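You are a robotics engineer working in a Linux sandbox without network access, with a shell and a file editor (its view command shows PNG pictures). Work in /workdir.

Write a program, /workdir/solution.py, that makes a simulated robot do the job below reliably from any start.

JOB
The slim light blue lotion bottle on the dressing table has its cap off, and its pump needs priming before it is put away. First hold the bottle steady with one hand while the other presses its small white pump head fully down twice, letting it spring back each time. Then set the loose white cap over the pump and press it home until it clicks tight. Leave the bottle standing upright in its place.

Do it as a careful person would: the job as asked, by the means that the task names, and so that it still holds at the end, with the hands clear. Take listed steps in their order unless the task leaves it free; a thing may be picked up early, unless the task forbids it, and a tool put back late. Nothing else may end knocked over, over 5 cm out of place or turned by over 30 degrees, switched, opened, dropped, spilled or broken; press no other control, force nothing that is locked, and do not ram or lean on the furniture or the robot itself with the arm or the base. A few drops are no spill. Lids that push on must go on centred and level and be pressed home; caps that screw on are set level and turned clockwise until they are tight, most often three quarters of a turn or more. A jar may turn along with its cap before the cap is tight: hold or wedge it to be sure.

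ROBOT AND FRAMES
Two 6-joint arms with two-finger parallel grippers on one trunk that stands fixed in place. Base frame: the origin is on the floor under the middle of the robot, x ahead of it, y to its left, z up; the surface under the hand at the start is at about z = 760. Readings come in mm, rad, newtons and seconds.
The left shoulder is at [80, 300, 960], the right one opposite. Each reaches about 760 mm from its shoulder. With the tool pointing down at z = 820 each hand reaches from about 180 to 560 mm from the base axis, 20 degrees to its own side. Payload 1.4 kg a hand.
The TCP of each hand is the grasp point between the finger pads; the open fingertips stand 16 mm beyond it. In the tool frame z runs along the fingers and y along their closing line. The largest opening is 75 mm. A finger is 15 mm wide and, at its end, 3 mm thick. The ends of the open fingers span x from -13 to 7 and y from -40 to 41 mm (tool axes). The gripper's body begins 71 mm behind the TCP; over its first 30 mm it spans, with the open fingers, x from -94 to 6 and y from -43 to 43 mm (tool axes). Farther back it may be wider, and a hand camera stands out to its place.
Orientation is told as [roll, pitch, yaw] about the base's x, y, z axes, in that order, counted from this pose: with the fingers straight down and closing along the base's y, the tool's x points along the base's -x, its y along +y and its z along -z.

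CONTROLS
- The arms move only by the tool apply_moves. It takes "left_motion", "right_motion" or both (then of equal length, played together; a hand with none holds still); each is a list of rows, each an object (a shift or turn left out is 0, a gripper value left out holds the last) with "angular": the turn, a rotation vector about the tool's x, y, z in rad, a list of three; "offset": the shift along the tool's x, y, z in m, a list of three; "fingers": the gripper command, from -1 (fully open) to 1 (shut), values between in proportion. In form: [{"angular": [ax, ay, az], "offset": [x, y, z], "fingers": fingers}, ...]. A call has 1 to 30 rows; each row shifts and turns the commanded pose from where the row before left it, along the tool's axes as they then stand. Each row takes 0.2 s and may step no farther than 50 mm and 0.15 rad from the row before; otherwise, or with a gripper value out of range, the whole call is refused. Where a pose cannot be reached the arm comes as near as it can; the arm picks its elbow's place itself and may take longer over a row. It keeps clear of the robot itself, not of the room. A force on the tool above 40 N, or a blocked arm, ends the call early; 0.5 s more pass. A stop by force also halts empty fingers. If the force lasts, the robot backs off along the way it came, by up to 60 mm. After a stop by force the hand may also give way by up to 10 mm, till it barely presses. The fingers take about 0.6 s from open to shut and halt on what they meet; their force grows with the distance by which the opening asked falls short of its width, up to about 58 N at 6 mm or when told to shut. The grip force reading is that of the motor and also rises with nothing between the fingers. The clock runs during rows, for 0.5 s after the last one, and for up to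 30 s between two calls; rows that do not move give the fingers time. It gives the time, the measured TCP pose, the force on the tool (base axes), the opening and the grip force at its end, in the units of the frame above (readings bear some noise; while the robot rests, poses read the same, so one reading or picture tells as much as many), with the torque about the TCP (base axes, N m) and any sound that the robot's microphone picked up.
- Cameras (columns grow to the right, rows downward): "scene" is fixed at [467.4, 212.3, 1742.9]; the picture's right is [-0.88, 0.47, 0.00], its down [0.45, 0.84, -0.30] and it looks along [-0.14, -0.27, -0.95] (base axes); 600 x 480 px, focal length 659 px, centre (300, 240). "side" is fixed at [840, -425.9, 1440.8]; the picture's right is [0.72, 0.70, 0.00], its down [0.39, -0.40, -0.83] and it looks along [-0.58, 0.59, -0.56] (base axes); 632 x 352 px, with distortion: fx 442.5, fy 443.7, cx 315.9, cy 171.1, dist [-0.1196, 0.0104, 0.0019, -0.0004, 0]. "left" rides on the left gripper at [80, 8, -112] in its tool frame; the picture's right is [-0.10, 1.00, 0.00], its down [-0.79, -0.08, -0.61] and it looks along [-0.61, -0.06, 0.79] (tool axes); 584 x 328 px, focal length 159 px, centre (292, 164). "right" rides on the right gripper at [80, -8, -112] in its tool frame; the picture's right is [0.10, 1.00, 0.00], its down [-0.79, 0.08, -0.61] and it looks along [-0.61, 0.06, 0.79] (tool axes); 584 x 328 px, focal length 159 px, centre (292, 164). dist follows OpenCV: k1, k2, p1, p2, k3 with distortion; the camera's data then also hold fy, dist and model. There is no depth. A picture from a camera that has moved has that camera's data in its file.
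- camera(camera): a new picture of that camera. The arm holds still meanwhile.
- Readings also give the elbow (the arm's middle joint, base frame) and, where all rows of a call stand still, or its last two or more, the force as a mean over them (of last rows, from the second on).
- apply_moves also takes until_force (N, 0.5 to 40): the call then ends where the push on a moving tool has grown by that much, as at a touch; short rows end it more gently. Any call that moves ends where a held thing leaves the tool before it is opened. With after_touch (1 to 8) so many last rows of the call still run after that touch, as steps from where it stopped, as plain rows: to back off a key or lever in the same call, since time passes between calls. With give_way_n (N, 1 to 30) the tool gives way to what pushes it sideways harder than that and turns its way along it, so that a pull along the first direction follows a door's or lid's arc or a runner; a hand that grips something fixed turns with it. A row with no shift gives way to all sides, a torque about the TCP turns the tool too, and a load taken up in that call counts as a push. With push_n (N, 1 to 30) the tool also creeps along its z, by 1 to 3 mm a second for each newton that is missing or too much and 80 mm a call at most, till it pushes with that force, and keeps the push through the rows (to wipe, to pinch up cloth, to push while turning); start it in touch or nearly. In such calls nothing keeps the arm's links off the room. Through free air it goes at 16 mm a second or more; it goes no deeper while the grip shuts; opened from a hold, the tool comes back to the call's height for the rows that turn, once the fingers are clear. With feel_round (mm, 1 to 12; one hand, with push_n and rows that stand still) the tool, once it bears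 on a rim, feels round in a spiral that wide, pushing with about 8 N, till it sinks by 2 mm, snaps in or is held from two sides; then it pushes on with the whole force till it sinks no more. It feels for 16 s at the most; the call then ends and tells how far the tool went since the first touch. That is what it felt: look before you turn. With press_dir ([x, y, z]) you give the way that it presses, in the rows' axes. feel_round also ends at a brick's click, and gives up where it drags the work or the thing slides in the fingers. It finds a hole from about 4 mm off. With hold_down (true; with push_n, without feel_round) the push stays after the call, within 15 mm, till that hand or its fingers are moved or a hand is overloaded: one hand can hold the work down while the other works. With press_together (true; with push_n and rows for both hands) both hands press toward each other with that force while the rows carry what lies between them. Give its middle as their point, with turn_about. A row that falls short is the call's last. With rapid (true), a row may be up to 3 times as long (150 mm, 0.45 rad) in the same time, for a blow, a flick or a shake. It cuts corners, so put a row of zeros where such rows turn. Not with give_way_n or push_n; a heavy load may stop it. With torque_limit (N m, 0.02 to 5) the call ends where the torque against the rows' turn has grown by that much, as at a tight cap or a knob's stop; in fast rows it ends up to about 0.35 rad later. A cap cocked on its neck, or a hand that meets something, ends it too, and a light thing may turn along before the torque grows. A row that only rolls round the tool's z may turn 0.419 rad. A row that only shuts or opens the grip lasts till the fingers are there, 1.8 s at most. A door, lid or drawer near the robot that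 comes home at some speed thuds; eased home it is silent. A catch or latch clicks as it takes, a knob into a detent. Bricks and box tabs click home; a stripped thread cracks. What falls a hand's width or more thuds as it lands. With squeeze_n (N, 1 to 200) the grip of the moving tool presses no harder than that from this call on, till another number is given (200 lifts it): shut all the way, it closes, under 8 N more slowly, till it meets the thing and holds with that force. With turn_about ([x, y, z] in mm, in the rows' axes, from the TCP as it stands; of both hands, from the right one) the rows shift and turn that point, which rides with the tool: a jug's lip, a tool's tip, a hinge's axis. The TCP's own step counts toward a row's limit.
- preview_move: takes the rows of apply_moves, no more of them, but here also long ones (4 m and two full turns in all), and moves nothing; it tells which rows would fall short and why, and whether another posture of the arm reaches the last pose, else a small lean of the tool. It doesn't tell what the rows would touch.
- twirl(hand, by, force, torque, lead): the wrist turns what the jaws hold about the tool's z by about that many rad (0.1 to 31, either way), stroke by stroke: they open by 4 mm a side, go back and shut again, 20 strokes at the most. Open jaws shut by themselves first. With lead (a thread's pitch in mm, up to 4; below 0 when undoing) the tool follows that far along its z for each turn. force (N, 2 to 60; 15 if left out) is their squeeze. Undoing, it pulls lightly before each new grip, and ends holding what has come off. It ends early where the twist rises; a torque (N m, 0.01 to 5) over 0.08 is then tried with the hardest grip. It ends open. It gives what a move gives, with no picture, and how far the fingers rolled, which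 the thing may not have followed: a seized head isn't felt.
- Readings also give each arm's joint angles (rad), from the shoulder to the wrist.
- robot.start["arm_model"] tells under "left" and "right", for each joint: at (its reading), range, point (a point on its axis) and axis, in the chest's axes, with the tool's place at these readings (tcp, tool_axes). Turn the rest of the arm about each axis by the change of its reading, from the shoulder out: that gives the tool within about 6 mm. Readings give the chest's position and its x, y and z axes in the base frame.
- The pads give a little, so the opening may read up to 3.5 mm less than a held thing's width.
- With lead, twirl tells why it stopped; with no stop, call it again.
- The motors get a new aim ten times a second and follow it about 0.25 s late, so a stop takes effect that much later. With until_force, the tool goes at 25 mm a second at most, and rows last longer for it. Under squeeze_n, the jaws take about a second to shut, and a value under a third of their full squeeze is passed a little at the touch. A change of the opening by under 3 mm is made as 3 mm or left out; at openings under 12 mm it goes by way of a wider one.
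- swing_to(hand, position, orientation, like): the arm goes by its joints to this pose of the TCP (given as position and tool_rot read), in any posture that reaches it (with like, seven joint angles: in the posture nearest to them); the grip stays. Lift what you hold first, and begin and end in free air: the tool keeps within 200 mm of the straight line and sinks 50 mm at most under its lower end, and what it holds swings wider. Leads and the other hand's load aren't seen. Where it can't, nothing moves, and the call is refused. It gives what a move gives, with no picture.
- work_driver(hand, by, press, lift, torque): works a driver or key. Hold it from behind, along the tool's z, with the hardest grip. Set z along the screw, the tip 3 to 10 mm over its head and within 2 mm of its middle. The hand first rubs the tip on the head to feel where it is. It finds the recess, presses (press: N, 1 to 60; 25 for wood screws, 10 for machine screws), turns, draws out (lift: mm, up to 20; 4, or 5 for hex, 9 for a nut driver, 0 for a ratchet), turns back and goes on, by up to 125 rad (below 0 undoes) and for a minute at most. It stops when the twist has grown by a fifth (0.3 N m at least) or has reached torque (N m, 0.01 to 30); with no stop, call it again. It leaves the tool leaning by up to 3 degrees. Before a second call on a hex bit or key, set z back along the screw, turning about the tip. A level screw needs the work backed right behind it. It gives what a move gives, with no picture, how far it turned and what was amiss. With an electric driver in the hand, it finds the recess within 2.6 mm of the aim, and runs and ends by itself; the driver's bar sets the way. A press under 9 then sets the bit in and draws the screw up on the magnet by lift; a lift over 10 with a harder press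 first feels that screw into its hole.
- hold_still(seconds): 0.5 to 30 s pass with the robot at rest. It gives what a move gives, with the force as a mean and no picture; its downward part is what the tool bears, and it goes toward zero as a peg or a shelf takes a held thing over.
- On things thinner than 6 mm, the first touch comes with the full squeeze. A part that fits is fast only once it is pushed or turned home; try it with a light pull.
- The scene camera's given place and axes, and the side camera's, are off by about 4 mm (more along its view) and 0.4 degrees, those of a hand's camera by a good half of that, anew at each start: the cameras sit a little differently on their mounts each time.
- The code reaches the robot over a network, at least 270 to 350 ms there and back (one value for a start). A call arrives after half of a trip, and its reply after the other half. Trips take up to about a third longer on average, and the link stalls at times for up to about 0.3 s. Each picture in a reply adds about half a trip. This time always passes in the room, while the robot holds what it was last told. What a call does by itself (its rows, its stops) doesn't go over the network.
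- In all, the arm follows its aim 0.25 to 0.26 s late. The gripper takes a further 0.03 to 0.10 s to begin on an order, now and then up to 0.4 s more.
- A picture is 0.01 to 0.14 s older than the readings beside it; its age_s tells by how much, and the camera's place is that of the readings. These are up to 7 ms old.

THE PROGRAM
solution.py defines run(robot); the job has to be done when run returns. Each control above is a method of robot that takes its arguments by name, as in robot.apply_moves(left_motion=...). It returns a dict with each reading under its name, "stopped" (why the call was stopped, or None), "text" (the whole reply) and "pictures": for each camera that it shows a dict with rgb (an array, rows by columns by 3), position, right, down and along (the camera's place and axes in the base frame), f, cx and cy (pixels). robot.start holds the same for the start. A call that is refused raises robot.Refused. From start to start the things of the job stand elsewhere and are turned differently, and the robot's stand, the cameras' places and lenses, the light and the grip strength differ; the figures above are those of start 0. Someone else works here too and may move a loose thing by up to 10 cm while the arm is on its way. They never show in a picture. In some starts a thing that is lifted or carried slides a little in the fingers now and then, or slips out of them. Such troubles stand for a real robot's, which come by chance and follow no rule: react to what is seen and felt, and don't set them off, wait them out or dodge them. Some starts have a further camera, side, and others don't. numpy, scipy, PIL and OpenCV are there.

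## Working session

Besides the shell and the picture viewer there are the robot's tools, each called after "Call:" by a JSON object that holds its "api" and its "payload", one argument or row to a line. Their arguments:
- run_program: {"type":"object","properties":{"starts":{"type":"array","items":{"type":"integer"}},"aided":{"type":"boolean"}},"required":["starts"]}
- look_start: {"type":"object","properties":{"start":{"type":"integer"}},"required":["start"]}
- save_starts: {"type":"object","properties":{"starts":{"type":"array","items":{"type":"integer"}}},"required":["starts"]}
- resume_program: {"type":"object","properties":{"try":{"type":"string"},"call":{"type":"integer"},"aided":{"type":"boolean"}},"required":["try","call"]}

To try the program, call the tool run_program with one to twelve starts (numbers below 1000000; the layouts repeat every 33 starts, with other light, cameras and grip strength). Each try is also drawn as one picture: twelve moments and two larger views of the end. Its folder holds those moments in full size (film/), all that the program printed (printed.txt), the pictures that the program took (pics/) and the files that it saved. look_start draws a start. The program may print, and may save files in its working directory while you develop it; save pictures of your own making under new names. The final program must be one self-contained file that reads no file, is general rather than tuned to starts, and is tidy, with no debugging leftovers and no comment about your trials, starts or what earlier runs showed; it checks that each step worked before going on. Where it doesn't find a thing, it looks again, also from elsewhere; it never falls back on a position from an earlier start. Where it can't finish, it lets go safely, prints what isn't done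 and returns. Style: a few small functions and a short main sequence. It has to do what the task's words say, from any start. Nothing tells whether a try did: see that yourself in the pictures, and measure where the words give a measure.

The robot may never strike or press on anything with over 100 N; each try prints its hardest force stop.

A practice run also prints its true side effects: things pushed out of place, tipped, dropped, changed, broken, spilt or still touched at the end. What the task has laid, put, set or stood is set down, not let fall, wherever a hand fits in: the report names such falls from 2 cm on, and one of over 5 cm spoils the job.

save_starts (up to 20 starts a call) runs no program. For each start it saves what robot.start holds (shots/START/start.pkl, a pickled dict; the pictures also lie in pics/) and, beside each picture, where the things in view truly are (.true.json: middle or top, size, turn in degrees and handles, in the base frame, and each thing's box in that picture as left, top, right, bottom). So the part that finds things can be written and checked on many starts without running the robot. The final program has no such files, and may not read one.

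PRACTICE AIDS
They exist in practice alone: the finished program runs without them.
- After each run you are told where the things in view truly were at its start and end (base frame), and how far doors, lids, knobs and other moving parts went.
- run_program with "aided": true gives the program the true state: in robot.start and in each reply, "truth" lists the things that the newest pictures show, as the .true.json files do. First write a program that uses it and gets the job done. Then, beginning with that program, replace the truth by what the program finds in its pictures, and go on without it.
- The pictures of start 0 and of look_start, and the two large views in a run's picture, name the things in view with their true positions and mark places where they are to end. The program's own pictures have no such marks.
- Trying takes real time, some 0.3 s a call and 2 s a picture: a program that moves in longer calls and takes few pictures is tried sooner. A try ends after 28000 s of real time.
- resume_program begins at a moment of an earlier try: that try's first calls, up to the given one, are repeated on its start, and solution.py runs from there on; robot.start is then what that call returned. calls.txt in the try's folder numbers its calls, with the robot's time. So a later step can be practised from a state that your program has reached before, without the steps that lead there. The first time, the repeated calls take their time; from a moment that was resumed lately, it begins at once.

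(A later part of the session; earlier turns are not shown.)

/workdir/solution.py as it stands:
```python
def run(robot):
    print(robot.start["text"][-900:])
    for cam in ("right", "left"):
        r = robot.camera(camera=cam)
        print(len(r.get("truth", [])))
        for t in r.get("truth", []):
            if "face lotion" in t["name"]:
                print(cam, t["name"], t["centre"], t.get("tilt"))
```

Call:
{"api": "resume_program", "payload": {
  "try": "041_start230",
  "call": 188,
  "aided": true
}}

```text
start 230: the program ran to its end; ended at 306 s after 2 calls; force stops 0; side effects: pile face lotion is still touched; pile face lotion/cap is still touched; picture: runs/044_start230/film.png
truly, at the start (base frame, mm): face lotion bottle middle [552.0, 3.0, 818.0], turned -97.0 degrees; face lotion bottle pump middle [552.0, 3.0, 886.0], slid to -0.0 (shut 0.0, open 4.0); honey cream jar lid middle [625.0, 365.0, 797.0], turned -75.0 degrees; honey cream jar middle [625.0, 365.0, 780.0], turned -75.0 degrees; aloe cream jar lid middle [660.0, 280.0, 803.0], turned -15.0 degrees; face lotion bottle cap middle [440.0, 50.0, 775.0], turned -90.0 degrees; expired clay mask jar lid middle [640.0, 190.0, 798.0], turned -90.0 degrees; aloe cream jar middle [660.0, 280.0, 782.0], turned -15.0 degrees; expired clay mask jar middle [640.0, 190.0, 781.0], turned -90.0 degrees; shea butter jar lid middle [678.0, 339.0, 795.0], turned -16.0 degrees; shea butter jar middle [678.0, 339.0, 779.0], turned -16.0 degrees; sleep cream jar lid middle [660.0, 445.0, 797.0], turned -132.0 degrees; lip balm stick cap middle [640.0, 110.0, 816.0], turned -90.0 degrees; give-away box middle [700.0, -320.0, 805.0], turned -92.0 degrees; sleep cream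 jar middle [660.0, 445.0, 781.0], turned -132.0 degrees; lip balm stick middle [640.0, 110.0, 792.0], turned -90.0 degrees
truly, at the end (base frame, mm): face lotion bottle middle [544.0, -4.0, 818.0], turned -98.0 degrees; face lotion bottle pump middle [544.0, -4.0, 886.0], slid to -0.0 (shut 0.0, open 4.0); face lotion bottle cap middle [543.0, -5.0, 883.0], turned -99.0 degrees; lip balm stick cap middle [660.0, 60.0, 816.0], turned -70.0 degrees; lip balm stick middle [660.0, 60.0, 792.0], turned -70.0 degrees; lip balm stick cap middle [640.0, 110.0, 816.0], turned -90.0 degrees; lip balm stick middle [640.0, 110.0, 792.0], turned -90.0 degrees; square bin middle [690.0, -80.0, 787.0], turned -87.0 degrees; cooling gel jar lid middle [717.0, 57.0, 798.0], turned -22.0 degrees; cooling gel jar middle [717.0, 57.0, 780.0], turned -22.0 degrees; expired clay mask jar lid middle [640.0, 190.0, 798.0], turned -90.0 degrees; lip salve pot lid middle [705.0, 130.0, 777.0], turned -60.0 degrees; expired clay mask jar middle [640.0, 190.0, 781.0], turned -90.0 degrees; lip salve pot middle [705.0, 130.0, 769.0], turned -60.0 degrees; travel bottle cap middle [770.0, 70.0, 835.0], turned -90.0 degrees; travel bottle middle [770.0, 70.0, 797.0], turned -90.0 degrees
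truly, parts that move: face lotion bottle pump slides from 0 (shut) to 4 (open) mm: -0 at the start, -0 to 4 on the way, -0 at the end
t: 304.6
left_position: [541.2, -2.2, 853.1]
left_tool_rot: [0.468, -1.372, -1.501]
left_wrist_force: [-0.3, -0.5, 1.0]
left_mean force: [-0.37, 0.25, 1.12]
left_ft_torque: [0.05, 0.02, 0.02]
left_width: 32.5
left_grip_force: 28.9
left_joint angles: [0.407, 0.799, 0.0, 1.943, -0.955, 0.965, -0.216]
left_elbow: [251.8, 217.0, 1144.1]
right_position: [528.6, -16.1, 901.9]
right_tool_rot: [0.026, -0.569, 1.031]
right_wrist_force: [2.6, 1.8, 28.5]
right_mean force: [3.68, 2.38, 28.19]
right_ft_torque: [0.06, -0.11, 0.02]
right_width: 0.0
right_grip_force: 6.5
right_joint angles: [0.489, 0.845, 0.0, 0.983, 0.824, 1.265, -0.473]
right_elbow: [252.0, -198.1, 1134.9]
right joints allow a turn about the tool's z of: [2.618, -1.571]
chest position: [-0.3, -0.1, 960.0]
chest axes: [[1.0, 0.0, 0.0005], [0.0, 1.0, 0.0], [-0.0005, 0.0, 1.0]]
16
right face lotion bottle [544.0, -4.0, 818.0] 0
right face lotion bottle pump [544.0, -4.0, 886.0] None
right face lotion bottle cap [543.0, -5.0, 883.0] 7
16
left face lotion bottle [544.0, -4.0, 818.0] 0
left face lotion bottle pump [544.0, -4.0, 886.0] None
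left face lotion bottle cap [543.0, -5.0, 883.0] 7
```

```bash
cd /workdir && cp final_v1.py solution.py && cmp solution.py runs/041_start230/solution.py && echo same
```

```text
same
```

Call:
{"api": "run_program", "payload": {
  "starts": [495005,495006,495007,495008,495009,495010,495011,495012,495013,495014,495015]
}}

```text
start 495005: the program ran to its end; ended at 374 s after 233 calls; force stops 0; side effects: none; picture: runs/045_start495005/film.png
truly, at the start (base frame, mm): face lotion bottle middle [591.0, 119.0, 818.0], turned 135.0 degrees; face lotion bottle pump middle [591.0, 119.0, 886.0], slid to -0.0 (shut 0.0, open 4.0); face lotion bottle cap middle [540.0, 100.0, 775.0], turned -90.0 degrees; expired clay mask jar lid middle [740.0, 240.0, 798.0], turned -90.0 degrees; honey cream jar lid middle [725.0, 415.0, 797.0], turned -75.0 degrees; expired clay mask jar middle [740.0, 240.0, 781.0], turned -90.0 degrees; honey cream jar middle [725.0, 415.0, 780.0], turned -75.0 degrees; aloe cream jar lid middle [760.0, 330.0, 803.0], turned -15.0 degrees; lip balm stick cap middle [740.0, 160.0, 816.0], turned -90.0 degrees; aloe cream jar middle [760.0, 330.0, 782.0], turned -15.0 degrees; lip balm stick middle [740.0, 160.0, 792.0], turned -90.0 degrees; shea butter jar lid middle [778.0, 389.0, 795.0], turned -16.0 degrees; shea butter jar middle [778.0, 389.0, 779.0], turned -16.0 degrees; lip balm stick cap middle [760.0, 110.0, 816.0], turned -70.0 degrees; give-away box middle [800.0, -270.0, 805.0], turned -92.0 degrees; enzyme mask jar lid middle [802.0, 294.0, 783.0], turned 5.0 degrees
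truly, at the end (base frame, mm): face lotion bottle middle [601.0, 120.0, 818.0], turned 132.0 degrees; face lotion bottle cap middle [601.0, 120.0, 882.0], turned -132.0 degrees; honey cream jar lid middle [725.0, 415.0, 797.0], turned -75.0 degrees; honey cream jar middle [725.0, 415.0, 780.0], turned -75.0 degrees; expired clay mask jar lid middle [740.0, 240.0, 798.0], turned -90.0 degrees; aloe cream jar lid middle [760.0, 330.0, 803.0], turned -15.0 degrees; retinol cream jar lid middle [457.0, 729.0, 794.0], turned 0.0 degrees; expired clay mask jar middle [740.0, 240.0, 781.0], turned -90.0 degrees; aloe cream jar middle [760.0, 330.0, 782.0], turned -15.0 degrees; lip balm stick cap middle [740.0, 160.0, 816.0], turned -90.0 degrees; shea butter jar lid middle [778.0, 389.0, 795.0], turned -16.0 degrees; slotted basket middle [365.0, 736.0, 755.0], turned -90.0 degrees; sleep cream jar lid middle [760.0, 495.0, 797.0], turned -132.0 degrees
truly, parts that move: face lotion bottle pump slides from 0 (shut) to 4 (open) mm: -0 at the start, -0 to 4 on the way, -0 at the end
The pump is primed and the cap is on tight.

start 495006: the program ran to its end; ended at 328 s after 208 calls; force stops 0; side effects: none; picture: runs/045_start495006/film.png
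truly, at the start (base frame, mm): face lotion bottle middle [564.0, 73.0, 818.0], turned -6.0 degrees; face lotion bottle pump middle [564.0, 73.0, 886.0], slid to -0.0 (shut 0.0, open 4.0); face lotion bottle cap middle [490.0, 100.0, 775.0], turned -90.0 degrees; expired clay mask jar lid middle [690.0, 240.0, 798.0], turned -90.0 degrees; honey cream jar lid middle [675.0, 415.0, 797.0], turned -75.0 degrees; expired clay mask jar middle [690.0, 240.0, 781.0], turned -90.0 degrees; honey cream jar middle [675.0, 415.0, 780.0], turned -75.0 degrees; aloe cream jar lid middle [710.0, 330.0, 803.0], turned -15.0 degrees; aloe cream jar middle [710.0, 330.0, 782.0], turned -15.0 degrees; lip balm stick cap middle [690.0, 160.0, 816.0], turned -90.0 degrees; lip balm stick middle [690.0, 160.0, 792.0], turned -90.0 degrees; shea butter jar lid middle [728.0, 389.0, 795.0], turned -16.0 degrees; shea butter jar middle [728.0, 389.0, 779.0], turned -16.0 degrees; give-away box middle [750.0, -270.0, 805.0], turned -92.0 degrees; enzyme mask jar lid middle [752.0, 294.0, 783.0], turned 5.0 degrees; lip balm stick cap middle [710.0, 110.0, 816.0], turned -70.0 degrees
truly, at the end (base frame, mm): face lotion bottle middle [564.0, 74.0, 818.0], turned -4.0 degrees; face lotion bottle cap middle [564.0, 74.0, 882.0], turned -95.0 degrees; honey cream jar lid middle [675.0, 415.0, 797.0], turned -75.0 degrees; honey cream jar middle [675.0, 415.0, 780.0], turned -75.0 degrees; expired clay mask jar lid middle [690.0, 240.0, 798.0], turned -90.0 degrees; aloe cream jar lid middle [710.0, 330.0, 803.0], turned -15.0 degrees; expired clay mask jar middle [690.0, 240.0, 781.0], turned -90.0 degrees; aloe cream jar middle [710.0, 330.0, 782.0], turned -15.0 degrees; shea butter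 jar lid middle [728.0, 389.0, 795.0], turned -16.0 degrees; lip balm stick cap middle [690.0, 160.0, 816.0], turned -90.0 degrees; sleep cream jar lid middle [710.0, 495.0, 797.0], turned -132.0 degrees; shea butter jar middle [728.0, 389.0, 779.0], turned -16.0 degrees; lip balm stick middle [690.0, 160.0, 792.0], turned -90.0 degrees; sleep cream jar middle [710.0, 495.0, 781.0], turned -132.0 degrees; retinol cream jar lid middle [407.0, 729.0, 794.0], turned 0.0 degrees; day cream jar lid middle [685.0, 575.0, 798.0], turned -40.0 degrees
truly, parts that move: face lotion bottle pump slides from 0 (shut) to 4 (open) mm: -0 at the start, -0 to 4 on the way, -0 at the end
The pump is primed and the cap is on tight.

start 495007: the program ran to its end; ended at 493 s after 329 calls; force stops 0; side effects: none; picture: runs/045_start495007/film.png
truly, at the start (base frame, mm): face lotion bottle middle [550.0, 9.0, 818.0], turned -19.0 degrees; face lotion bottle pump middle [550.0, 9.0, 886.0], slid to -0.0 (shut 0.0, open 4.0); honey cream jar lid middle [625.0, 365.0, 797.0], turned -75.0 degrees; honey cream jar middle [625.0, 365.0, 780.0], turned -75.0 degrees; face lotion bottle cap middle [440.0, 50.0, 775.0], turned -90.0 degrees; aloe cream jar lid middle [660.0, 280.0, 803.0], turned -15.0 degrees; expired clay mask jar lid middle [640.0, 190.0, 798.0], turned -90.0 degrees; aloe cream jar middle [660.0, 280.0, 782.0], turned -15.0 degrees; expired clay mask jar middle [640.0, 190.0, 781.0], turned -90.0 degrees; shea butter jar lid middle [678.0, 339.0, 795.0], turned -16.0 degrees; shea butter jar middle [678.0, 339.0, 779.0], turned -16.0 degrees; sleep cream jar lid middle [660.0, 445.0, 797.0], turned -132.0 degrees; give-away box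 middle [700.0, -320.0, 805.0], turned -92.0 degrees; lip balm stick cap middle [640.0, 110.0, 816.0], turned -90.0 degrees; sleep cream jar middle [660.0, 445.0, 781.0], turned -132.0 degrees; lip balm stick middle [640.0, 110.0, 792.0], turned -90.0 degrees
truly, at the end (base frame, mm): face lotion bottle middle [561.0, 17.0, 818.0], turned -14.0 degrees; face lotion bottle pump middle [561.0, 17.0, 886.0], slid to -0.0 (shut 0.0, open 4.0); honey cream jar lid middle [625.0, 365.0, 797.0], turned -75.0 degrees; honey cream jar middle [625.0, 365.0, 780.0], turned -75.0 degrees; aloe cream jar lid middle [660.0, 280.0, 803.0], turned -15.0 degrees; sleep cream jar lid middle [660.0, 445.0, 797.0], turned -132.0 degrees; shea butter jar lid middle [678.0, 339.0, 795.0], turned -16.0 degrees; aloe cream jar middle [660.0, 280.0, 782.0], turned -15.0 degrees; day cream jar lid middle [635.0, 525.0, 798.0], turned -40.0 degrees; expired clay mask jar lid middle [640.0, 190.0, 798.0], turned -90.0 degrees; sleep cream jar middle [660.0, 445.0, 781.0], turned -132.0 degrees; shea butter jar middle [678.0, 339.0, 779.0], turned -16.0 degrees; give-away box middle [700.0, -320.0, 805.0], turned -92.0 degrees; retinol cream jar lid middle [357.0, 679.0, 794.0], turned 0.0 degrees; day cream jar middle [635.0, 525.0, 781.0], turned -40.0 degrees; expired clay mask jar middle [640.0, 190.0, 781.0], turned -90.0 degrees
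truly, parts that move: face lotion bottle pump slides from 0 (shut) to 4 (open) mm: -0 at the start, -0 to 4 on the way, -0 at the end
The pump is primed and the cap is on tight.

start 495008: the program ran to its end; ended at 311 s after 208 calls; force stops 0; side effects: none; picture: runs/045_start495008/film.png
truly, at the start (base frame, mm): face lotion bottle middle [538.0, -13.0, 818.0], turned -154.0 degrees; face lotion bottle pump middle [538.0, -13.0, 886.0], slid to -0.0 (shut 0.0, open 4.0); honey cream jar lid middle [625.0, 315.0, 797.0], turned -75.0 degrees; honey cream jar middle [625.0, 315.0, 780.0], turned -75.0 degrees; aloe cream jar lid middle [660.0, 230.0, 803.0], turned -15.0 degrees; aloe cream jar middle [660.0, 230.0, 782.0], turned -15.0 degrees; sleep cream jar lid middle [660.0, 395.0, 797.0], turned -132.0 degrees; shea butter jar lid middle [678.0, 289.0, 795.0], turned -16.0 degrees; sleep cream jar middle [660.0, 395.0, 781.0], turned -132.0 degrees; shea butter jar middle [678.0, 289.0, 779.0], turned -16.0 degrees; expired clay mask jar lid middle [640.0, 140.0, 798.0], turned -90.0 degrees; day cream jar lid middle [635.0, 475.0, 798.0], turned -40.0 degrees; expired clay mask jar middle [640.0, 140.0, 781.0], turned -90.0 degrees; day cream jar middle [635.0, 475.0, 781.0], turned -40.0 degrees; face lotion bottle cap middle [440.0, 0.0, 775.0], turned -90.0 degrees; give-away box middle [700.0, -370.0, 805.0], turned -92.0 degrees
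truly, at the end (base frame, mm): face lotion bottle middle [538.0, -15.0, 818.0], turned -154.0 degrees; face lotion bottle pump middle [538.0, -15.0, 886.0], slid to -0.0 (shut 0.0, open 4.0); honey cream jar lid middle [625.0, 315.0, 797.0], turned -75.0 degrees; honey cream jar middle [625.0, 315.0, 780.0], turned -75.0 degrees; day cream jar lid middle [635.0, 475.0, 798.0], turned -40.0 degrees; sleep cream jar lid middle [660.0, 395.0, 797.0], turned -132.0 degrees; sleep cream jar middle [660.0, 395.0, 781.0], turned -132.0 degrees; day cream jar middle [635.0, 475.0, 781.0], turned -40.0 degrees; aloe cream jar lid middle [660.0, 230.0, 803.0], turned -15.0 degrees; shea butter jar lid middle [678.0, 289.0, 795.0], turned -16.0 degrees; aloe cream jar middle [660.0, 230.0, 782.0], turned -15.0 degrees; shea butter jar middle [678.0, 289.0, 779.0], turned -16.0 degrees; give-away box middle [700.0, -370.0, 805.0], turned -92.0 degrees; eye patches carton middle [718.0, 354.0, 819.0], turned -53.0 degrees; face lotion bottle cap middle [538.0, -15.0, 882.0], turned -72.0 degrees; expired clay mask jar lid middle [640.0, 140.0, 798.0], turned -90.0 degrees
truly, parts that move: face lotion bottle pump slides from 0 (shut) to 4 (open) mm: -0 at the start, -0 to 4 on the way, -0 at the end
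The pump is primed and the cap is on tight.

start 495009: the program ran to its end; ended at 295 s after 186 calls; force stops 0; side effects: none; picture: runs/045_start495009/film.png
truly, at the start (base frame, mm): face lotion bottle middle [542.0, -31.0, 818.0], turned -8.0 degrees; face lotion bottle pump middle [542.0, -31.0, 886.0], slid to -0.0 (shut 0.0, open 4.0); honey cream jar lid middle [625.0, 315.0, 797.0], turned -75.0 degrees; honey cream jar middle [625.0, 315.0, 780.0], turned -75.0 degrees; aloe cream jar lid middle [660.0, 230.0, 803.0], turned -15.0 degrees; sleep cream jar lid middle [660.0, 395.0, 797.0], turned -132.0 degrees; aloe cream jar middle [660.0, 230.0, 782.0], turned -15.0 degrees; shea butter jar lid middle [678.0, 289.0, 795.0], turned -16.0 degrees; sleep cream jar middle [660.0, 395.0, 781.0], turned -132.0 degrees; shea butter jar middle [678.0, 289.0, 779.0], turned -16.0 degrees; expired clay mask jar lid middle [640.0, 140.0, 798.0], turned -90.0 degrees; day cream jar lid middle [635.0, 475.0, 798.0], turned -40.0 degrees; expired clay mask jar middle [640.0, 140.0, 781.0], turned -90.0 degrees; day cream jar middle [635.0, 475.0, 781.0], turned -40.0 degrees; face lotion bottle cap middle [440.0, 0.0, 775.0], turned -90.0 degrees; give-away box middle [700.0, -370.0, 805.0], turned -92.0 degrees
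truly, at the end (base frame, mm): face lotion bottle middle [542.0, -35.0, 818.0], turned -8.0 degrees; face lotion bottle pump middle [542.0, -35.0, 886.0], slid to -0.0 (shut 0.0, open 4.0); honey cream jar lid middle [625.0, 315.0, 797.0], turned -75.0 degrees; honey cream jar middle [625.0, 315.0, 780.0], turned -75.0 degrees; sleep cream jar lid middle [660.0, 395.0, 797.0], turned -132.0 degrees; day cream jar lid middle [635.0, 475.0, 798.0], turned -40.0 degrees; sleep cream jar middle [660.0, 395.0, 781.0], turned -132.0 degrees; day cream jar middle [635.0, 475.0, 781.0], turned -40.0 degrees; aloe cream jar lid middle [660.0, 230.0, 803.0], turned -15.0 degrees; shea butter jar lid middle [678.0, 289.0, 795.0], turned -16.0 degrees; aloe cream jar middle [660.0, 230.0, 782.0], turned -15.0 degrees; shea butter jar middle [678.0, 289.0, 779.0], turned -16.0 degrees; face lotion bottle cap middle [542.0, -35.0, 882.0], turned -99.0 degrees; eye patches carton middle [718.0, 354.0, 819.0], turned -53.0 degrees; slotted basket middle [265.0, 636.0, 755.0], turned -90.0 degrees; expired clay mask jar lid middle [640.0, 140.0, 798.0], turned -90.0 degrees
truly, parts that move: face lotion bottle pump slides from 0 (shut) to 4 (open) mm: -0 at the start, -0 to 4 on the way, -0 at the end
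The pump is primed and the cap is on tight.

start 495010: the program ran to its end; ended at 295 s after 189 calls; force stops 0; side effects: none; picture: runs/045_start495010/film.png
truly, at the start (base frame, mm): face lotion bottle middle [506.0, 18.0, 818.0], turned 42.0 degrees; face lotion bottle pump middle [506.0, 18.0, 886.0], slid to -0.0 (shut 0.0, open 4.0); face lotion bottle cap middle [490.0, 100.0, 775.0], turned -90.0 degrees; expired clay mask jar lid middle [690.0, 240.0, 798.0], turned -90.0 degrees; honey cream jar lid middle [675.0, 415.0, 797.0], turned -75.0 degrees; expired clay mask jar middle [690.0, 240.0, 781.0], turned -90.0 degrees; honey cream jar middle [675.0, 415.0, 780.0], turned -75.0 degrees; aloe cream jar lid middle [710.0, 330.0, 803.0], turned -15.0 degrees; lip balm stick cap middle [690.0, 160.0, 816.0], turned -90.0 degrees; aloe cream jar middle [710.0, 330.0, 782.0], turned -15.0 degrees; lip balm stick middle [690.0, 160.0, 792.0], turned -90.0 degrees; shea butter jar lid middle [728.0, 389.0, 795.0], turned -16.0 degrees; shea butter jar middle [728.0, 389.0, 779.0], turned -16.0 degrees; enzyme mask jar lid middle [752.0, 294.0, 783.0], turned 5.0 degrees; give-away box middle [750.0, -270.0, 805.0], turned -92.0 degrees; lip balm stick cap middle [710.0, 110.0, 816.0], turned -70.0 degrees
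truly, at the end (base frame, mm): face lotion bottle middle [508.0, 16.0, 818.0], turned 44.0 degrees; face lotion bottle pump middle [508.0, 16.0, 886.0], slid to -0.0 (shut 0.0, open 4.0); honey cream jar lid middle [675.0, 415.0, 797.0], turned -75.0 degrees; honey cream jar middle [675.0, 415.0, 780.0], turned -75.0 degrees; face lotion bottle cap middle [508.0, 16.0, 882.0], turned -68.0 degrees; expired clay mask jar lid middle [690.0, 240.0, 798.0], turned -90.0 degrees; aloe cream jar lid middle [710.0, 330.0, 803.0], turned -15.0 degrees; expired clay mask jar middle [690.0, 240.0, 781.0], turned -90.0 degrees; aloe cream jar middle [710.0, 330.0, 782.0], turned -15.0 degrees; shea butter jar lid middle [728.0, 389.0, 795.0], turned -16.0 degrees; lip balm stick cap middle [690.0, 160.0, 816.0], turned -90.0 degrees; sleep cream jar lid middle [710.0, 495.0, 797.0], turned -132.0 degrees; shea butter jar middle [728.0, 389.0, 779.0], turned -16.0 degrees; lip balm stick middle [690.0, 160.0, 792.0], turned -90.0 degrees; sleep cream jar middle [710.0, 495.0, 781.0], turned -132.0 degrees; retinol cream jar lid middle [407.0, 729.0, 794.0], turned 0.0 degrees
truly, parts that move: face lotion bottle pump slides from 0 (shut) to 4 (open) mm: -0 at the start, -0 to 4 on the way, -0 at the end
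The pump is primed and the cap is on tight.

start 495011: the program ran to its end; ended at 293 s after 172 calls; force stops 0; side effects: none; picture: runs/045_start495011/film.png
truly, at the start (base frame, mm): face lotion bottle middle [563.0, -151.0, 818.0], turned 78.0 degrees; face lotion bottle pump middle [563.0, -151.0, 886.0], slid to -0.0 (shut 0.0, open 4.0); face lotion bottle cap middle [540.0, 50.0, 775.0], turned -90.0 degrees; honey cream jar lid middle [725.0, 365.0, 797.0], turned -75.0 degrees; honey cream jar middle [725.0, 365.0, 780.0], turned -75.0 degrees; expired clay mask jar lid middle [740.0, 190.0, 798.0], turned -90.0 degrees; aloe cream jar lid middle [760.0, 280.0, 803.0], turned -15.0 degrees; expired clay mask jar middle [740.0, 190.0, 781.0], turned -90.0 degrees; aloe cream jar middle [760.0, 280.0, 782.0], turned -15.0 degrees; shea butter jar lid middle [778.0, 339.0, 795.0], turned -16.0 degrees; retinol cream jar lid middle [457.0, 679.0, 794.0], turned 0.0 degrees; shea butter jar middle [778.0, 339.0, 779.0], turned -16.0 degrees; lip balm stick cap middle [740.0, 110.0, 816.0], turned -90.0 degrees; sleep cream jar lid middle [760.0, 445.0, 797.0], turned -132.0 degrees; sleep cream jar middle [760.0, 445.0, 781.0], turned -132.0 degrees; lip balm stick middle [740.0, 110.0, 792.0], turned -90.0 degrees
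truly, at the end (base frame, mm): face lotion bottle middle [573.0, -149.0, 818.0], turned 78.0 degrees; face lotion bottle pump middle [573.0, -149.0, 886.0], slid to -0.0 (shut 0.0, open 4.0); face lotion bottle cap middle [573.0, -149.0, 882.0], turned -111.0 degrees; honey cream jar lid middle [725.0, 365.0, 797.0], turned -75.0 degrees; honey cream jar middle [725.0, 365.0, 780.0], turned -75.0 degrees; rose lotion bottle cap middle [369.0, 746.0, 807.0], turned -90.0 degrees; aloe cream jar lid middle [760.0, 280.0, 803.0], turned -15.0 degrees; renewing serum bottle dropper middle [422.0, 748.0, 786.0], turned -90.0 degrees; sleep cream jar lid middle [760.0, 445.0, 797.0], turned -132.0 degrees; expired clay mask jar lid middle [740.0, 190.0, 798.0], turned -90.0 degrees; day cream jar lid middle [735.0, 525.0, 798.0], turned -40.0 degrees; aloe cream jar middle [760.0, 280.0, 782.0], turned -15.0 degrees; essence bottle cap middle [465.0, 751.0, 809.0], turned -90.0 degrees; shea butter jar lid middle [778.0, 339.0, 795.0], turned -16.0 degrees; sleep cream jar middle [760.0, 445.0, 781.0], turned -132.0 degrees; expired clay mask jar middle [740.0, 190.0, 781.0], turned -90.0 degrees
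truly, parts that move: face lotion bottle pump slides from 0 (shut) to 4 (open) mm: -0 at the start, -0 to 4 on the way, -0 at the end
The pump is primed and the cap is on tight.

start 495012: the program ran to its end; ended at 287 s after 178 calls; force stops 0; side effects: none; picture: runs/045_start495012/film.png
truly, at the start (base frame, mm): face lotion bottle middle [455.0, -28.0, 818.0], turned 45.0 degrees; face lotion bottle pump middle [455.0, -28.0, 886.0], slid to -0.0 (shut 0.0, open 4.0); face lotion bottle cap middle [440.0, 100.0, 775.0], turned -90.0 degrees; expired clay mask jar lid middle [640.0, 240.0, 798.0], turned -90.0 degrees; honey cream jar lid middle [625.0, 415.0, 797.0], turned -75.0 degrees; expired clay mask jar middle [640.0, 240.0, 781.0], turned -90.0 degrees; aloe cream jar lid middle [660.0, 330.0, 803.0], turned -15.0 degrees; honey cream jar middle [625.0, 415.0, 780.0], turned -75.0 degrees; aloe cream jar middle [660.0, 330.0, 782.0], turned -15.0 degrees; lip balm stick cap middle [640.0, 160.0, 816.0], turned -90.0 degrees; lip balm stick middle [640.0, 160.0, 792.0], turned -90.0 degrees; shea butter jar lid middle [678.0, 389.0, 795.0], turned -16.0 degrees; shea butter jar middle [678.0, 389.0, 779.0], turned -16.0 degrees; give-away box middle [700.0, -270.0, 805.0], turned -92.0 degrees; enzyme mask jar lid middle [702.0, 294.0, 783.0], turned 5.0 degrees; enzyme mask jar middle [702.0, 294.0, 773.0], turned 5.0 degrees
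truly, at the end (base frame, mm): face lotion bottle middle [462.0, -30.0, 818.0], turned 46.0 degrees; face lotion bottle pump middle [462.0, -30.0, 886.0], slid to -0.0 (shut 0.0, open 4.0); honey cream jar lid middle [625.0, 415.0, 797.0], turned -75.0 degrees; honey cream jar middle [625.0, 415.0, 780.0], turned -75.0 degrees; aloe cream jar lid middle [660.0, 330.0, 803.0], turned -15.0 degrees; expired clay mask jar lid middle [640.0, 240.0, 798.0], turned -90.0 degrees; face lotion bottle cap middle [462.0, -30.0, 882.0], turned -97.0 degrees; aloe cream jar middle [660.0, 330.0, 782.0], turned -15.0 degrees; expired clay mask jar middle [640.0, 240.0, 781.0], turned -90.0 degrees; shea butter jar lid middle [678.0, 389.0, 795.0], turned -16.0 degrees; sleep cream jar lid middle [660.0, 495.0, 797.0], turned -132.0 degrees; shea butter jar middle [678.0, 389.0, 779.0], turned -16.0 degrees; lip balm stick cap middle [640.0, 160.0, 816.0], turned -90.0 degrees; sleep cream jar middle [660.0, 495.0, 781.0], turned -132.0 degrees; lip balm stick middle [640.0, 160.0, 792.0], turned -90.0 degrees; give-away box middle [700.0, -270.0, 805.0], turned -92.0 degrees
truly, parts that move: face lotion bottle pump slides from 0 (shut) to 4 (open) mm: -0 at the start, -0 to 4 on the way, -0 at the end
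The pump is primed and the cap is on tight.

start 495013: the program ran to its end; ended at 304 s after 194 calls; force stops 0; side effects: none; picture: runs/045_start495013/film.png
truly, at the start (base frame, mm): face lotion bottle middle [576.0, -91.0, 818.0], turned 144.0 degrees; face lotion bottle pump middle [576.0, -91.0, 886.0], slid to -0.0 (shut 0.0, open 4.0); honey cream jar lid middle [675.0, 315.0, 797.0], turned -75.0 degrees; honey cream jar middle [675.0, 315.0, 780.0], turned -75.0 degrees; aloe cream jar lid middle [710.0, 230.0, 803.0], turned -15.0 degrees; face lotion bottle cap middle [490.0, 0.0, 775.0], turned -90.0 degrees; aloe cream jar middle [710.0, 230.0, 782.0], turned -15.0 degrees; sleep cream jar lid middle [710.0, 395.0, 797.0], turned -132.0 degrees; shea butter jar lid middle [728.0, 289.0, 795.0], turned -16.0 degrees; expired clay mask jar lid middle [690.0, 140.0, 798.0], turned -90.0 degrees; sleep cream jar middle [710.0, 395.0, 781.0], turned -132.0 degrees; retinol cream jar lid middle [407.0, 629.0, 794.0], turned 0.0 degrees; shea butter jar middle [728.0, 289.0, 779.0], turned -16.0 degrees; expired clay mask jar middle [690.0, 140.0, 781.0], turned -90.0 degrees; day cream jar lid middle [685.0, 475.0, 798.0], turned -40.0 degrees; day cream jar middle [685.0, 475.0, 781.0], turned -40.0 degrees
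truly, at the end (base frame, mm): face lotion bottle middle [580.0, -83.0, 818.0], turned 145.0 degrees; retinol cream jar lid middle [407.0, 629.0, 794.0], turned 0.0 degrees; honey cream jar lid middle [675.0, 315.0, 797.0], turned -75.0 degrees; face lotion bottle cap middle [580.0, -83.0, 882.0], turned -100.0 degrees; lip balm tin lid middle [364.0, 631.0, 746.0], turned -90.0 degrees; honey cream jar middle [675.0, 315.0, 780.0], turned -75.0 degrees; slotted basket middle [315.0, 636.0, 755.0], turned -90.0 degrees; lip mask jar lid middle [462.0, 639.0, 764.0], turned -90.0 degrees; eye cream jar lid middle [499.0, 621.0, 756.0], turned -90.0 degrees; day cream jar lid middle [685.0, 475.0, 798.0], turned -40.0 degrees; sleep cream jar lid middle [710.0, 395.0, 797.0], turned -132.0 degrees; renewing serum bottle dropper middle [372.0, 698.0, 786.0], turned -90.0 degrees; day cream jar middle [685.0, 475.0, 781.0], turned -40.0 degrees; essence bottle cap middle [415.0, 701.0, 809.0], turned -90.0 degrees; sleep cream jar middle [710.0, 395.0, 781.0], turned -132.0 degrees; aloe cream jar lid middle [710.0, 230.0, 803.0], turned -15.0 degrees
truly, parts that move: face lotion bottle pump slides from 0 (shut) to 4 (open) mm: -0 at the start, -0 to 4 on the way, -0 at the end
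The pump is primed and the cap is on tight.

start 495014: the program ran to its end; ended at 310 s after 183 calls; force stops 0; side effects: none; picture: runs/045_start495014/film.png
truly, at the start (base frame, mm): face lotion bottle middle [524.0, -16.0, 818.0], turned -58.0 degrees; face lotion bottle pump middle [524.0, -16.0, 886.0], slid to -0.0 (shut 0.0, open 4.0); face lotion bottle cap middle [540.0, 50.0, 775.0], turned -90.0 degrees; honey cream jar lid middle [725.0, 365.0, 797.0], turned -75.0 degrees; honey cream jar middle [725.0, 365.0, 780.0], turned -75.0 degrees; expired clay mask jar lid middle [740.0, 190.0, 798.0], turned -90.0 degrees; aloe cream jar lid middle [760.0, 280.0, 803.0], turned -15.0 degrees; expired clay mask jar middle [740.0, 190.0, 781.0], turned -90.0 degrees; aloe cream jar middle [760.0, 280.0, 782.0], turned -15.0 degrees; shea butter jar lid middle [778.0, 339.0, 795.0], turned -16.0 degrees; retinol cream jar lid middle [457.0, 679.0, 794.0], turned 0.0 degrees; shea butter jar middle [778.0, 339.0, 779.0], turned -16.0 degrees; lip balm stick cap middle [740.0, 110.0, 816.0], turned -90.0 degrees; sleep cream jar lid middle [760.0, 445.0, 797.0], turned -132.0 degrees; sleep cream jar middle [760.0, 445.0, 781.0], turned -132.0 degrees; lip balm stick middle [740.0, 110.0, 792.0], turned -90.0 degrees
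truly, at the end (base frame, mm): face lotion bottle middle [519.0, -23.0, 818.0], turned -59.0 degrees; face lotion bottle pump middle [519.0, -23.0, 886.0], slid to -0.0 (shut 0.0, open 4.0); face lotion bottle cap middle [519.0, -23.0, 882.0], turned -48.0 degrees; honey cream jar lid middle [725.0, 365.0, 797.0], turned -75.0 degrees; honey cream jar middle [725.0, 365.0, 780.0], turned -75.0 degrees; aloe cream jar lid middle [760.0, 280.0, 803.0], turned -15.0 degrees; rose lotion bottle cap middle [369.0, 746.0, 807.0], turned -90.0 degrees; expired clay mask jar lid middle [740.0, 190.0, 798.0], turned -90.0 degrees; sleep cream jar lid middle [760.0, 445.0, 797.0], turned -132.0 degrees; renewing serum bottle dropper middle [422.0, 748.0, 786.0], turned -90.0 degrees; aloe cream jar middle [760.0, 280.0, 782.0], turned -15.0 degrees; day cream jar lid middle [735.0, 525.0, 798.0], turned -40.0 degrees; shea butter jar lid middle [778.0, 339.0, 795.0], turned -16.0 degrees; expired clay mask jar middle [740.0, 190.0, 781.0], turned -90.0 degrees; sleep cream jar middle [760.0, 445.0, 781.0], turned -132.0 degrees; essence bottle cap middle [465.0, 751.0, 809.0], turned -90.0 degrees
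truly, parts that move: face lotion bottle pump slides from 0 (shut) to 4 (open) mm: -0 at the start, -0 to 4 on the way, -0 at the end
The pump is primed and the cap is on tight.

start 495015: the program ran to its end; ended at 280 s after 171 calls; force stops 0; side effects: none; picture: runs/045_start495015/film.png
truly, at the start (base frame, mm): face lotion bottle middle [422.0, -18.0, 818.0], turned -160.0 degrees; face lotion bottle pump middle [422.0, -18.0, 886.0], slid to -0.0 (shut 0.0, open 4.0); honey cream jar lid middle [625.0, 365.0, 797.0], turned -75.0 degrees; honey cream jar middle [625.0, 365.0, 780.0], turned -75.0 degrees; aloe cream jar lid middle [660.0, 280.0, 803.0], turned -15.0 degrees; face lotion bottle cap middle [440.0, 50.0, 775.0], turned -90.0 degrees; expired clay mask jar lid middle [640.0, 190.0, 798.0], turned -90.0 degrees; aloe cream jar middle [660.0, 280.0, 782.0], turned -15.0 degrees; expired clay mask jar middle [640.0, 190.0, 781.0], turned -90.0 degrees; shea butter jar lid middle [678.0, 339.0, 795.0], turned -16.0 degrees; shea butter jar middle [678.0, 339.0, 779.0], turned -16.0 degrees; sleep cream jar lid middle [660.0, 445.0, 797.0], turned -132.0 degrees; lip balm stick cap middle [640.0, 110.0, 816.0], turned -90.0 degrees; sleep cream jar middle [660.0, 445.0, 781.0], turned -132.0 degrees; give-away box middle [700.0, -320.0, 805.0], turned -92.0 degrees; lip balm stick middle [640.0, 110.0, 792.0], turned -90.0 degrees
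truly, at the end (base frame, mm): face lotion bottle middle [419.0, -20.0, 818.0], turned -163.0 degrees; face lotion bottle pump middle [419.0, -20.0, 886.0], slid to -0.0 (shut 0.0, open 4.0); honey cream jar lid middle [625.0, 365.0, 797.0], turned -75.0 degrees; honey cream jar middle [625.0, 365.0, 780.0], turned -75.0 degrees; face lotion bottle cap middle [419.0, -20.0, 882.0], turned -33.0 degrees; aloe cream jar lid middle [660.0, 280.0, 803.0], turned -15.0 degrees; sleep cream jar lid middle [660.0, 445.0, 797.0], turned -132.0 degrees; aloe cream jar middle [660.0, 280.0, 782.0], turned -15.0 degrees; shea butter jar lid middle [678.0, 339.0, 795.0], turned -16.0 degrees; expired clay mask jar lid middle [640.0, 190.0, 798.0], turned -90.0 degrees; sleep cream jar middle [660.0, 445.0, 781.0], turned -132.0 degrees; day cream jar lid middle [635.0, 525.0, 798.0], turned -40.0 degrees; shea butter jar middle [678.0, 339.0, 779.0], turned -16.0 degrees; expired clay mask jar middle [640.0, 190.0, 781.0], turned -90.0 degrees; day cream jar middle [635.0, 525.0, 781.0], turned -40.0 degrees; retinol cream jar lid middle [357.0, 679.0, 794.0], turned 0.0 degrees
truly, parts that move: face lotion bottle pump slides from 0 (shut) to 4 (open) mm: -0 at the start, -0 to 4 on the way, -0 at the end
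The pump is primed and the cap is on tight.
```

```bash
cd /workdir/runs/045_start495007 && tail -22 calls.txt; ls pics | tail -12; ls pics | grep -c png; ls pics | grep scene | grep png
```

```text
308 454.4 s apply_moves
309 455.5 s apply_moves
310 456.5 s apply_moves
311 456.9 s camera
312 461.3 s apply_moves
313 461.6 s camera
314 463.4 s apply_moves
315 464.6 s apply_moves
316 467.8 s apply_moves
317 470.7 s apply_moves
318 474.1 s apply_moves
319 475.2 s apply_moves
320 476.5 s apply_moves
321 478.2 s apply_moves
322 481.1 s apply_moves
323 483.3 s apply_moves
324 484.4 s apply_moves
325 485.5 s apply_moves
326 486.7 s apply_moves
327 489.4 s apply_moves
328 492.4 s apply_moves
329 492.8 s camera
343_left.json
343_left.png
344_right.json
344_right.png
346_right.json
346_right.png
351_right.json
351_right.png
354_right.json
354_right.png
371_scene.json
371_scene.png
134
000_scene.png
006_scene.png
087_scene.png
300_scene.png
321_scene.png
371_scene.png
```

View /workdir/runs/045_start495007/film.png

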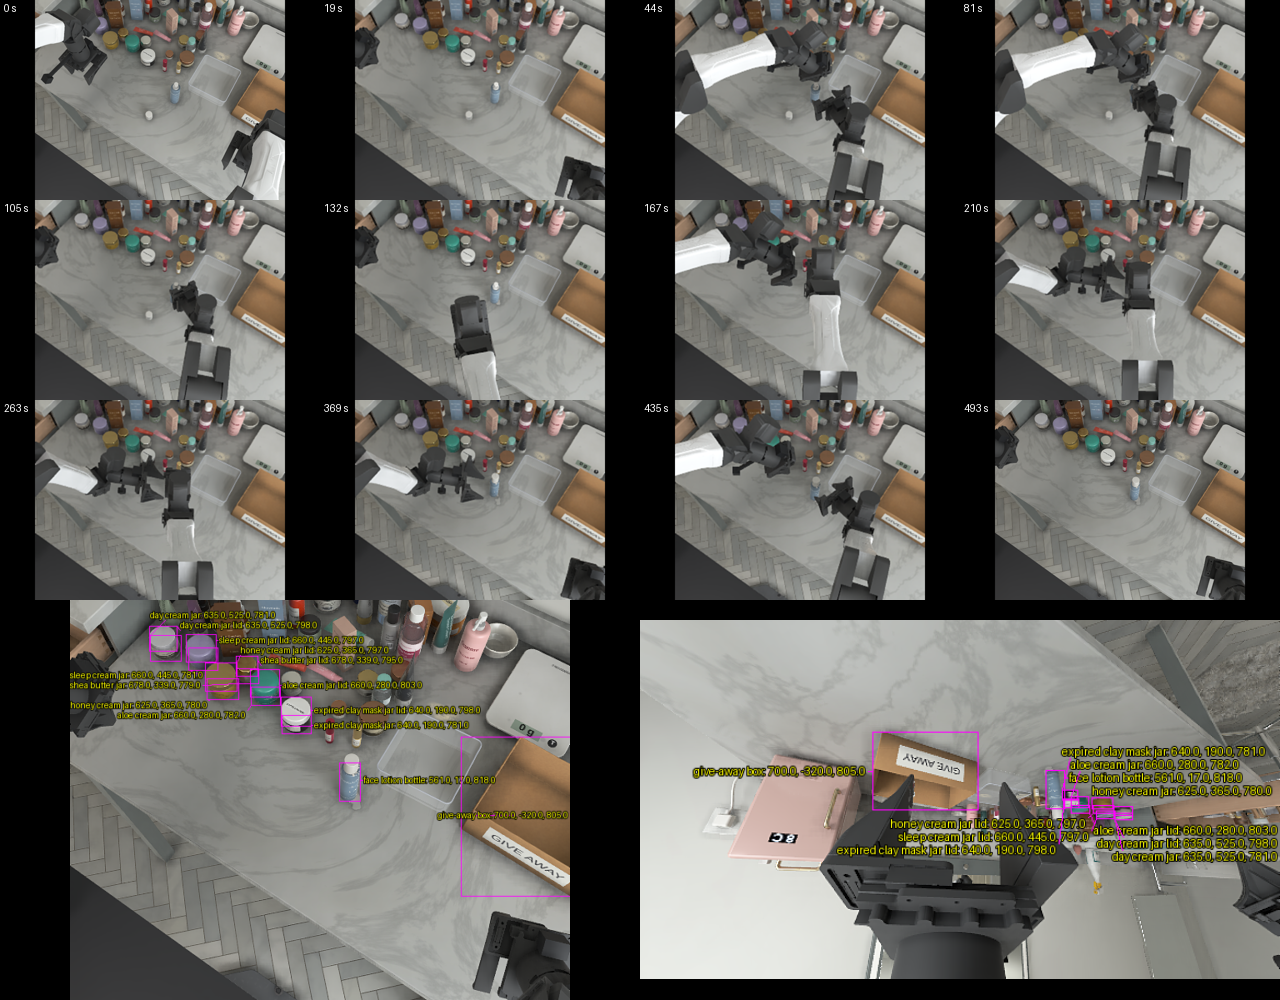

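```bash
cd /workdir && cat > solution.py <<'E'
def run(robot):
    r = robot.camera(camera="right")
    for t in r.get("truth", []):
        if "face lotion" in t["name"]:
            print(t["name"], t["centre"], t.get("tilt"))
E
```

```text
(no output)
```

Call:
{"api": "resume_program", "payload": {
  "try": "045_start495007",
  "call": 319,
  "aided": true
}}

```text
start 495007: the program ran to its end; ended at 476 s after 1 calls; force stops 0; side effects: pile face lotion is still touched; picture: runs/046_start495007/film.png
truly, at the start (base frame, mm): face lotion bottle middle [550.0, 9.0, 818.0], turned -19.0 degrees; face lotion bottle pump middle [550.0, 9.0, 886.0], slid to -0.0 (shut 0.0, open 4.0); honey cream jar lid middle [625.0, 365.0, 797.0], turned -75.0 degrees; honey cream jar middle [625.0, 365.0, 780.0], turned -75.0 degrees; face lotion bottle cap middle [440.0, 50.0, 775.0], turned -90.0 degrees; aloe cream jar lid middle [660.0, 280.0, 803.0], turned -15.0 degrees; expired clay mask jar lid middle [640.0, 190.0, 798.0], turned -90.0 degrees; aloe cream jar middle [660.0, 280.0, 782.0], turned -15.0 degrees; expired clay mask jar middle [640.0, 190.0, 781.0], turned -90.0 degrees; shea butter jar lid middle [678.0, 339.0, 795.0], turned -16.0 degrees; shea butter jar middle [678.0, 339.0, 779.0], turned -16.0 degrees; sleep cream jar lid middle [660.0, 445.0, 797.0], turned -132.0 degrees; give-away box middle [700.0, -320.0, 805.0], turned -92.0 degrees; lip balm stick cap middle [640.0, 110.0, 816.0], turned -90.0 degrees; sleep cream jar middle [660.0, 445.0, 781.0], turned -132.0 degrees; lip balm stick middle [640.0, 110.0, 792.0], turned -90.0 degrees
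truly, at the end (base frame, mm): face lotion bottle middle [560.0, 17.0, 818.0], turned -14.0 degrees; face lotion bottle pump middle [560.0, 17.0, 886.0], slid to -0.0 (shut 0.0, open 4.0); face lotion bottle cap middle [560.0, 17.0, 882.0], turned -99.0 degrees; lip balm stick cap middle [660.0, 60.0, 816.0], turned -70.0 degrees; lip balm stick middle [660.0, 60.0, 792.0], turned -70.0 degrees; lip balm stick cap middle [640.0, 110.0, 816.0], turned -90.0 degrees; lip balm stick middle [640.0, 110.0, 792.0], turned -90.0 degrees; cooling gel jar lid middle [717.0, 57.0, 798.0], turned -22.0 degrees; square bin middle [690.0, -80.0, 787.0], turned -87.0 degrees; cooling gel jar middle [717.0, 57.0, 780.0], turned -22.0 degrees; lip salve pot lid middle [705.0, 130.0, 777.0], turned -60.0 degrees; expired clay mask jar lid middle [640.0, 190.0, 798.0], turned -90.0 degrees; lip salve pot middle [705.0, 130.0, 769.0], turned -60.0 degrees; expired clay mask jar middle [640.0, 190.0, 781.0], turned -90.0 degrees; travel bottle cap middle [770.0, 70.0, 835.0], turned -90.0 degrees; travel bottle middle [770.0, 70.0, 797.0], turned -90.0 degrees
truly, parts that move: face lotion bottle pump slides from 0 (shut) to 4 (open) mm: -0 at the start, -0 to 4 on the way, -0 at the end
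face lotion bottle [560.0, 17.0, 818.0] 0
face lotion bottle pump [560.0, 17.0, 886.0] None
face lotion bottle cap [560.0, 17.0, 882.0] 0
```

```bash
cd /workdir && cp final_v1.py solution.py && cmp solution.py runs/041_start230/solution.py && echo same
```

```text
same
```

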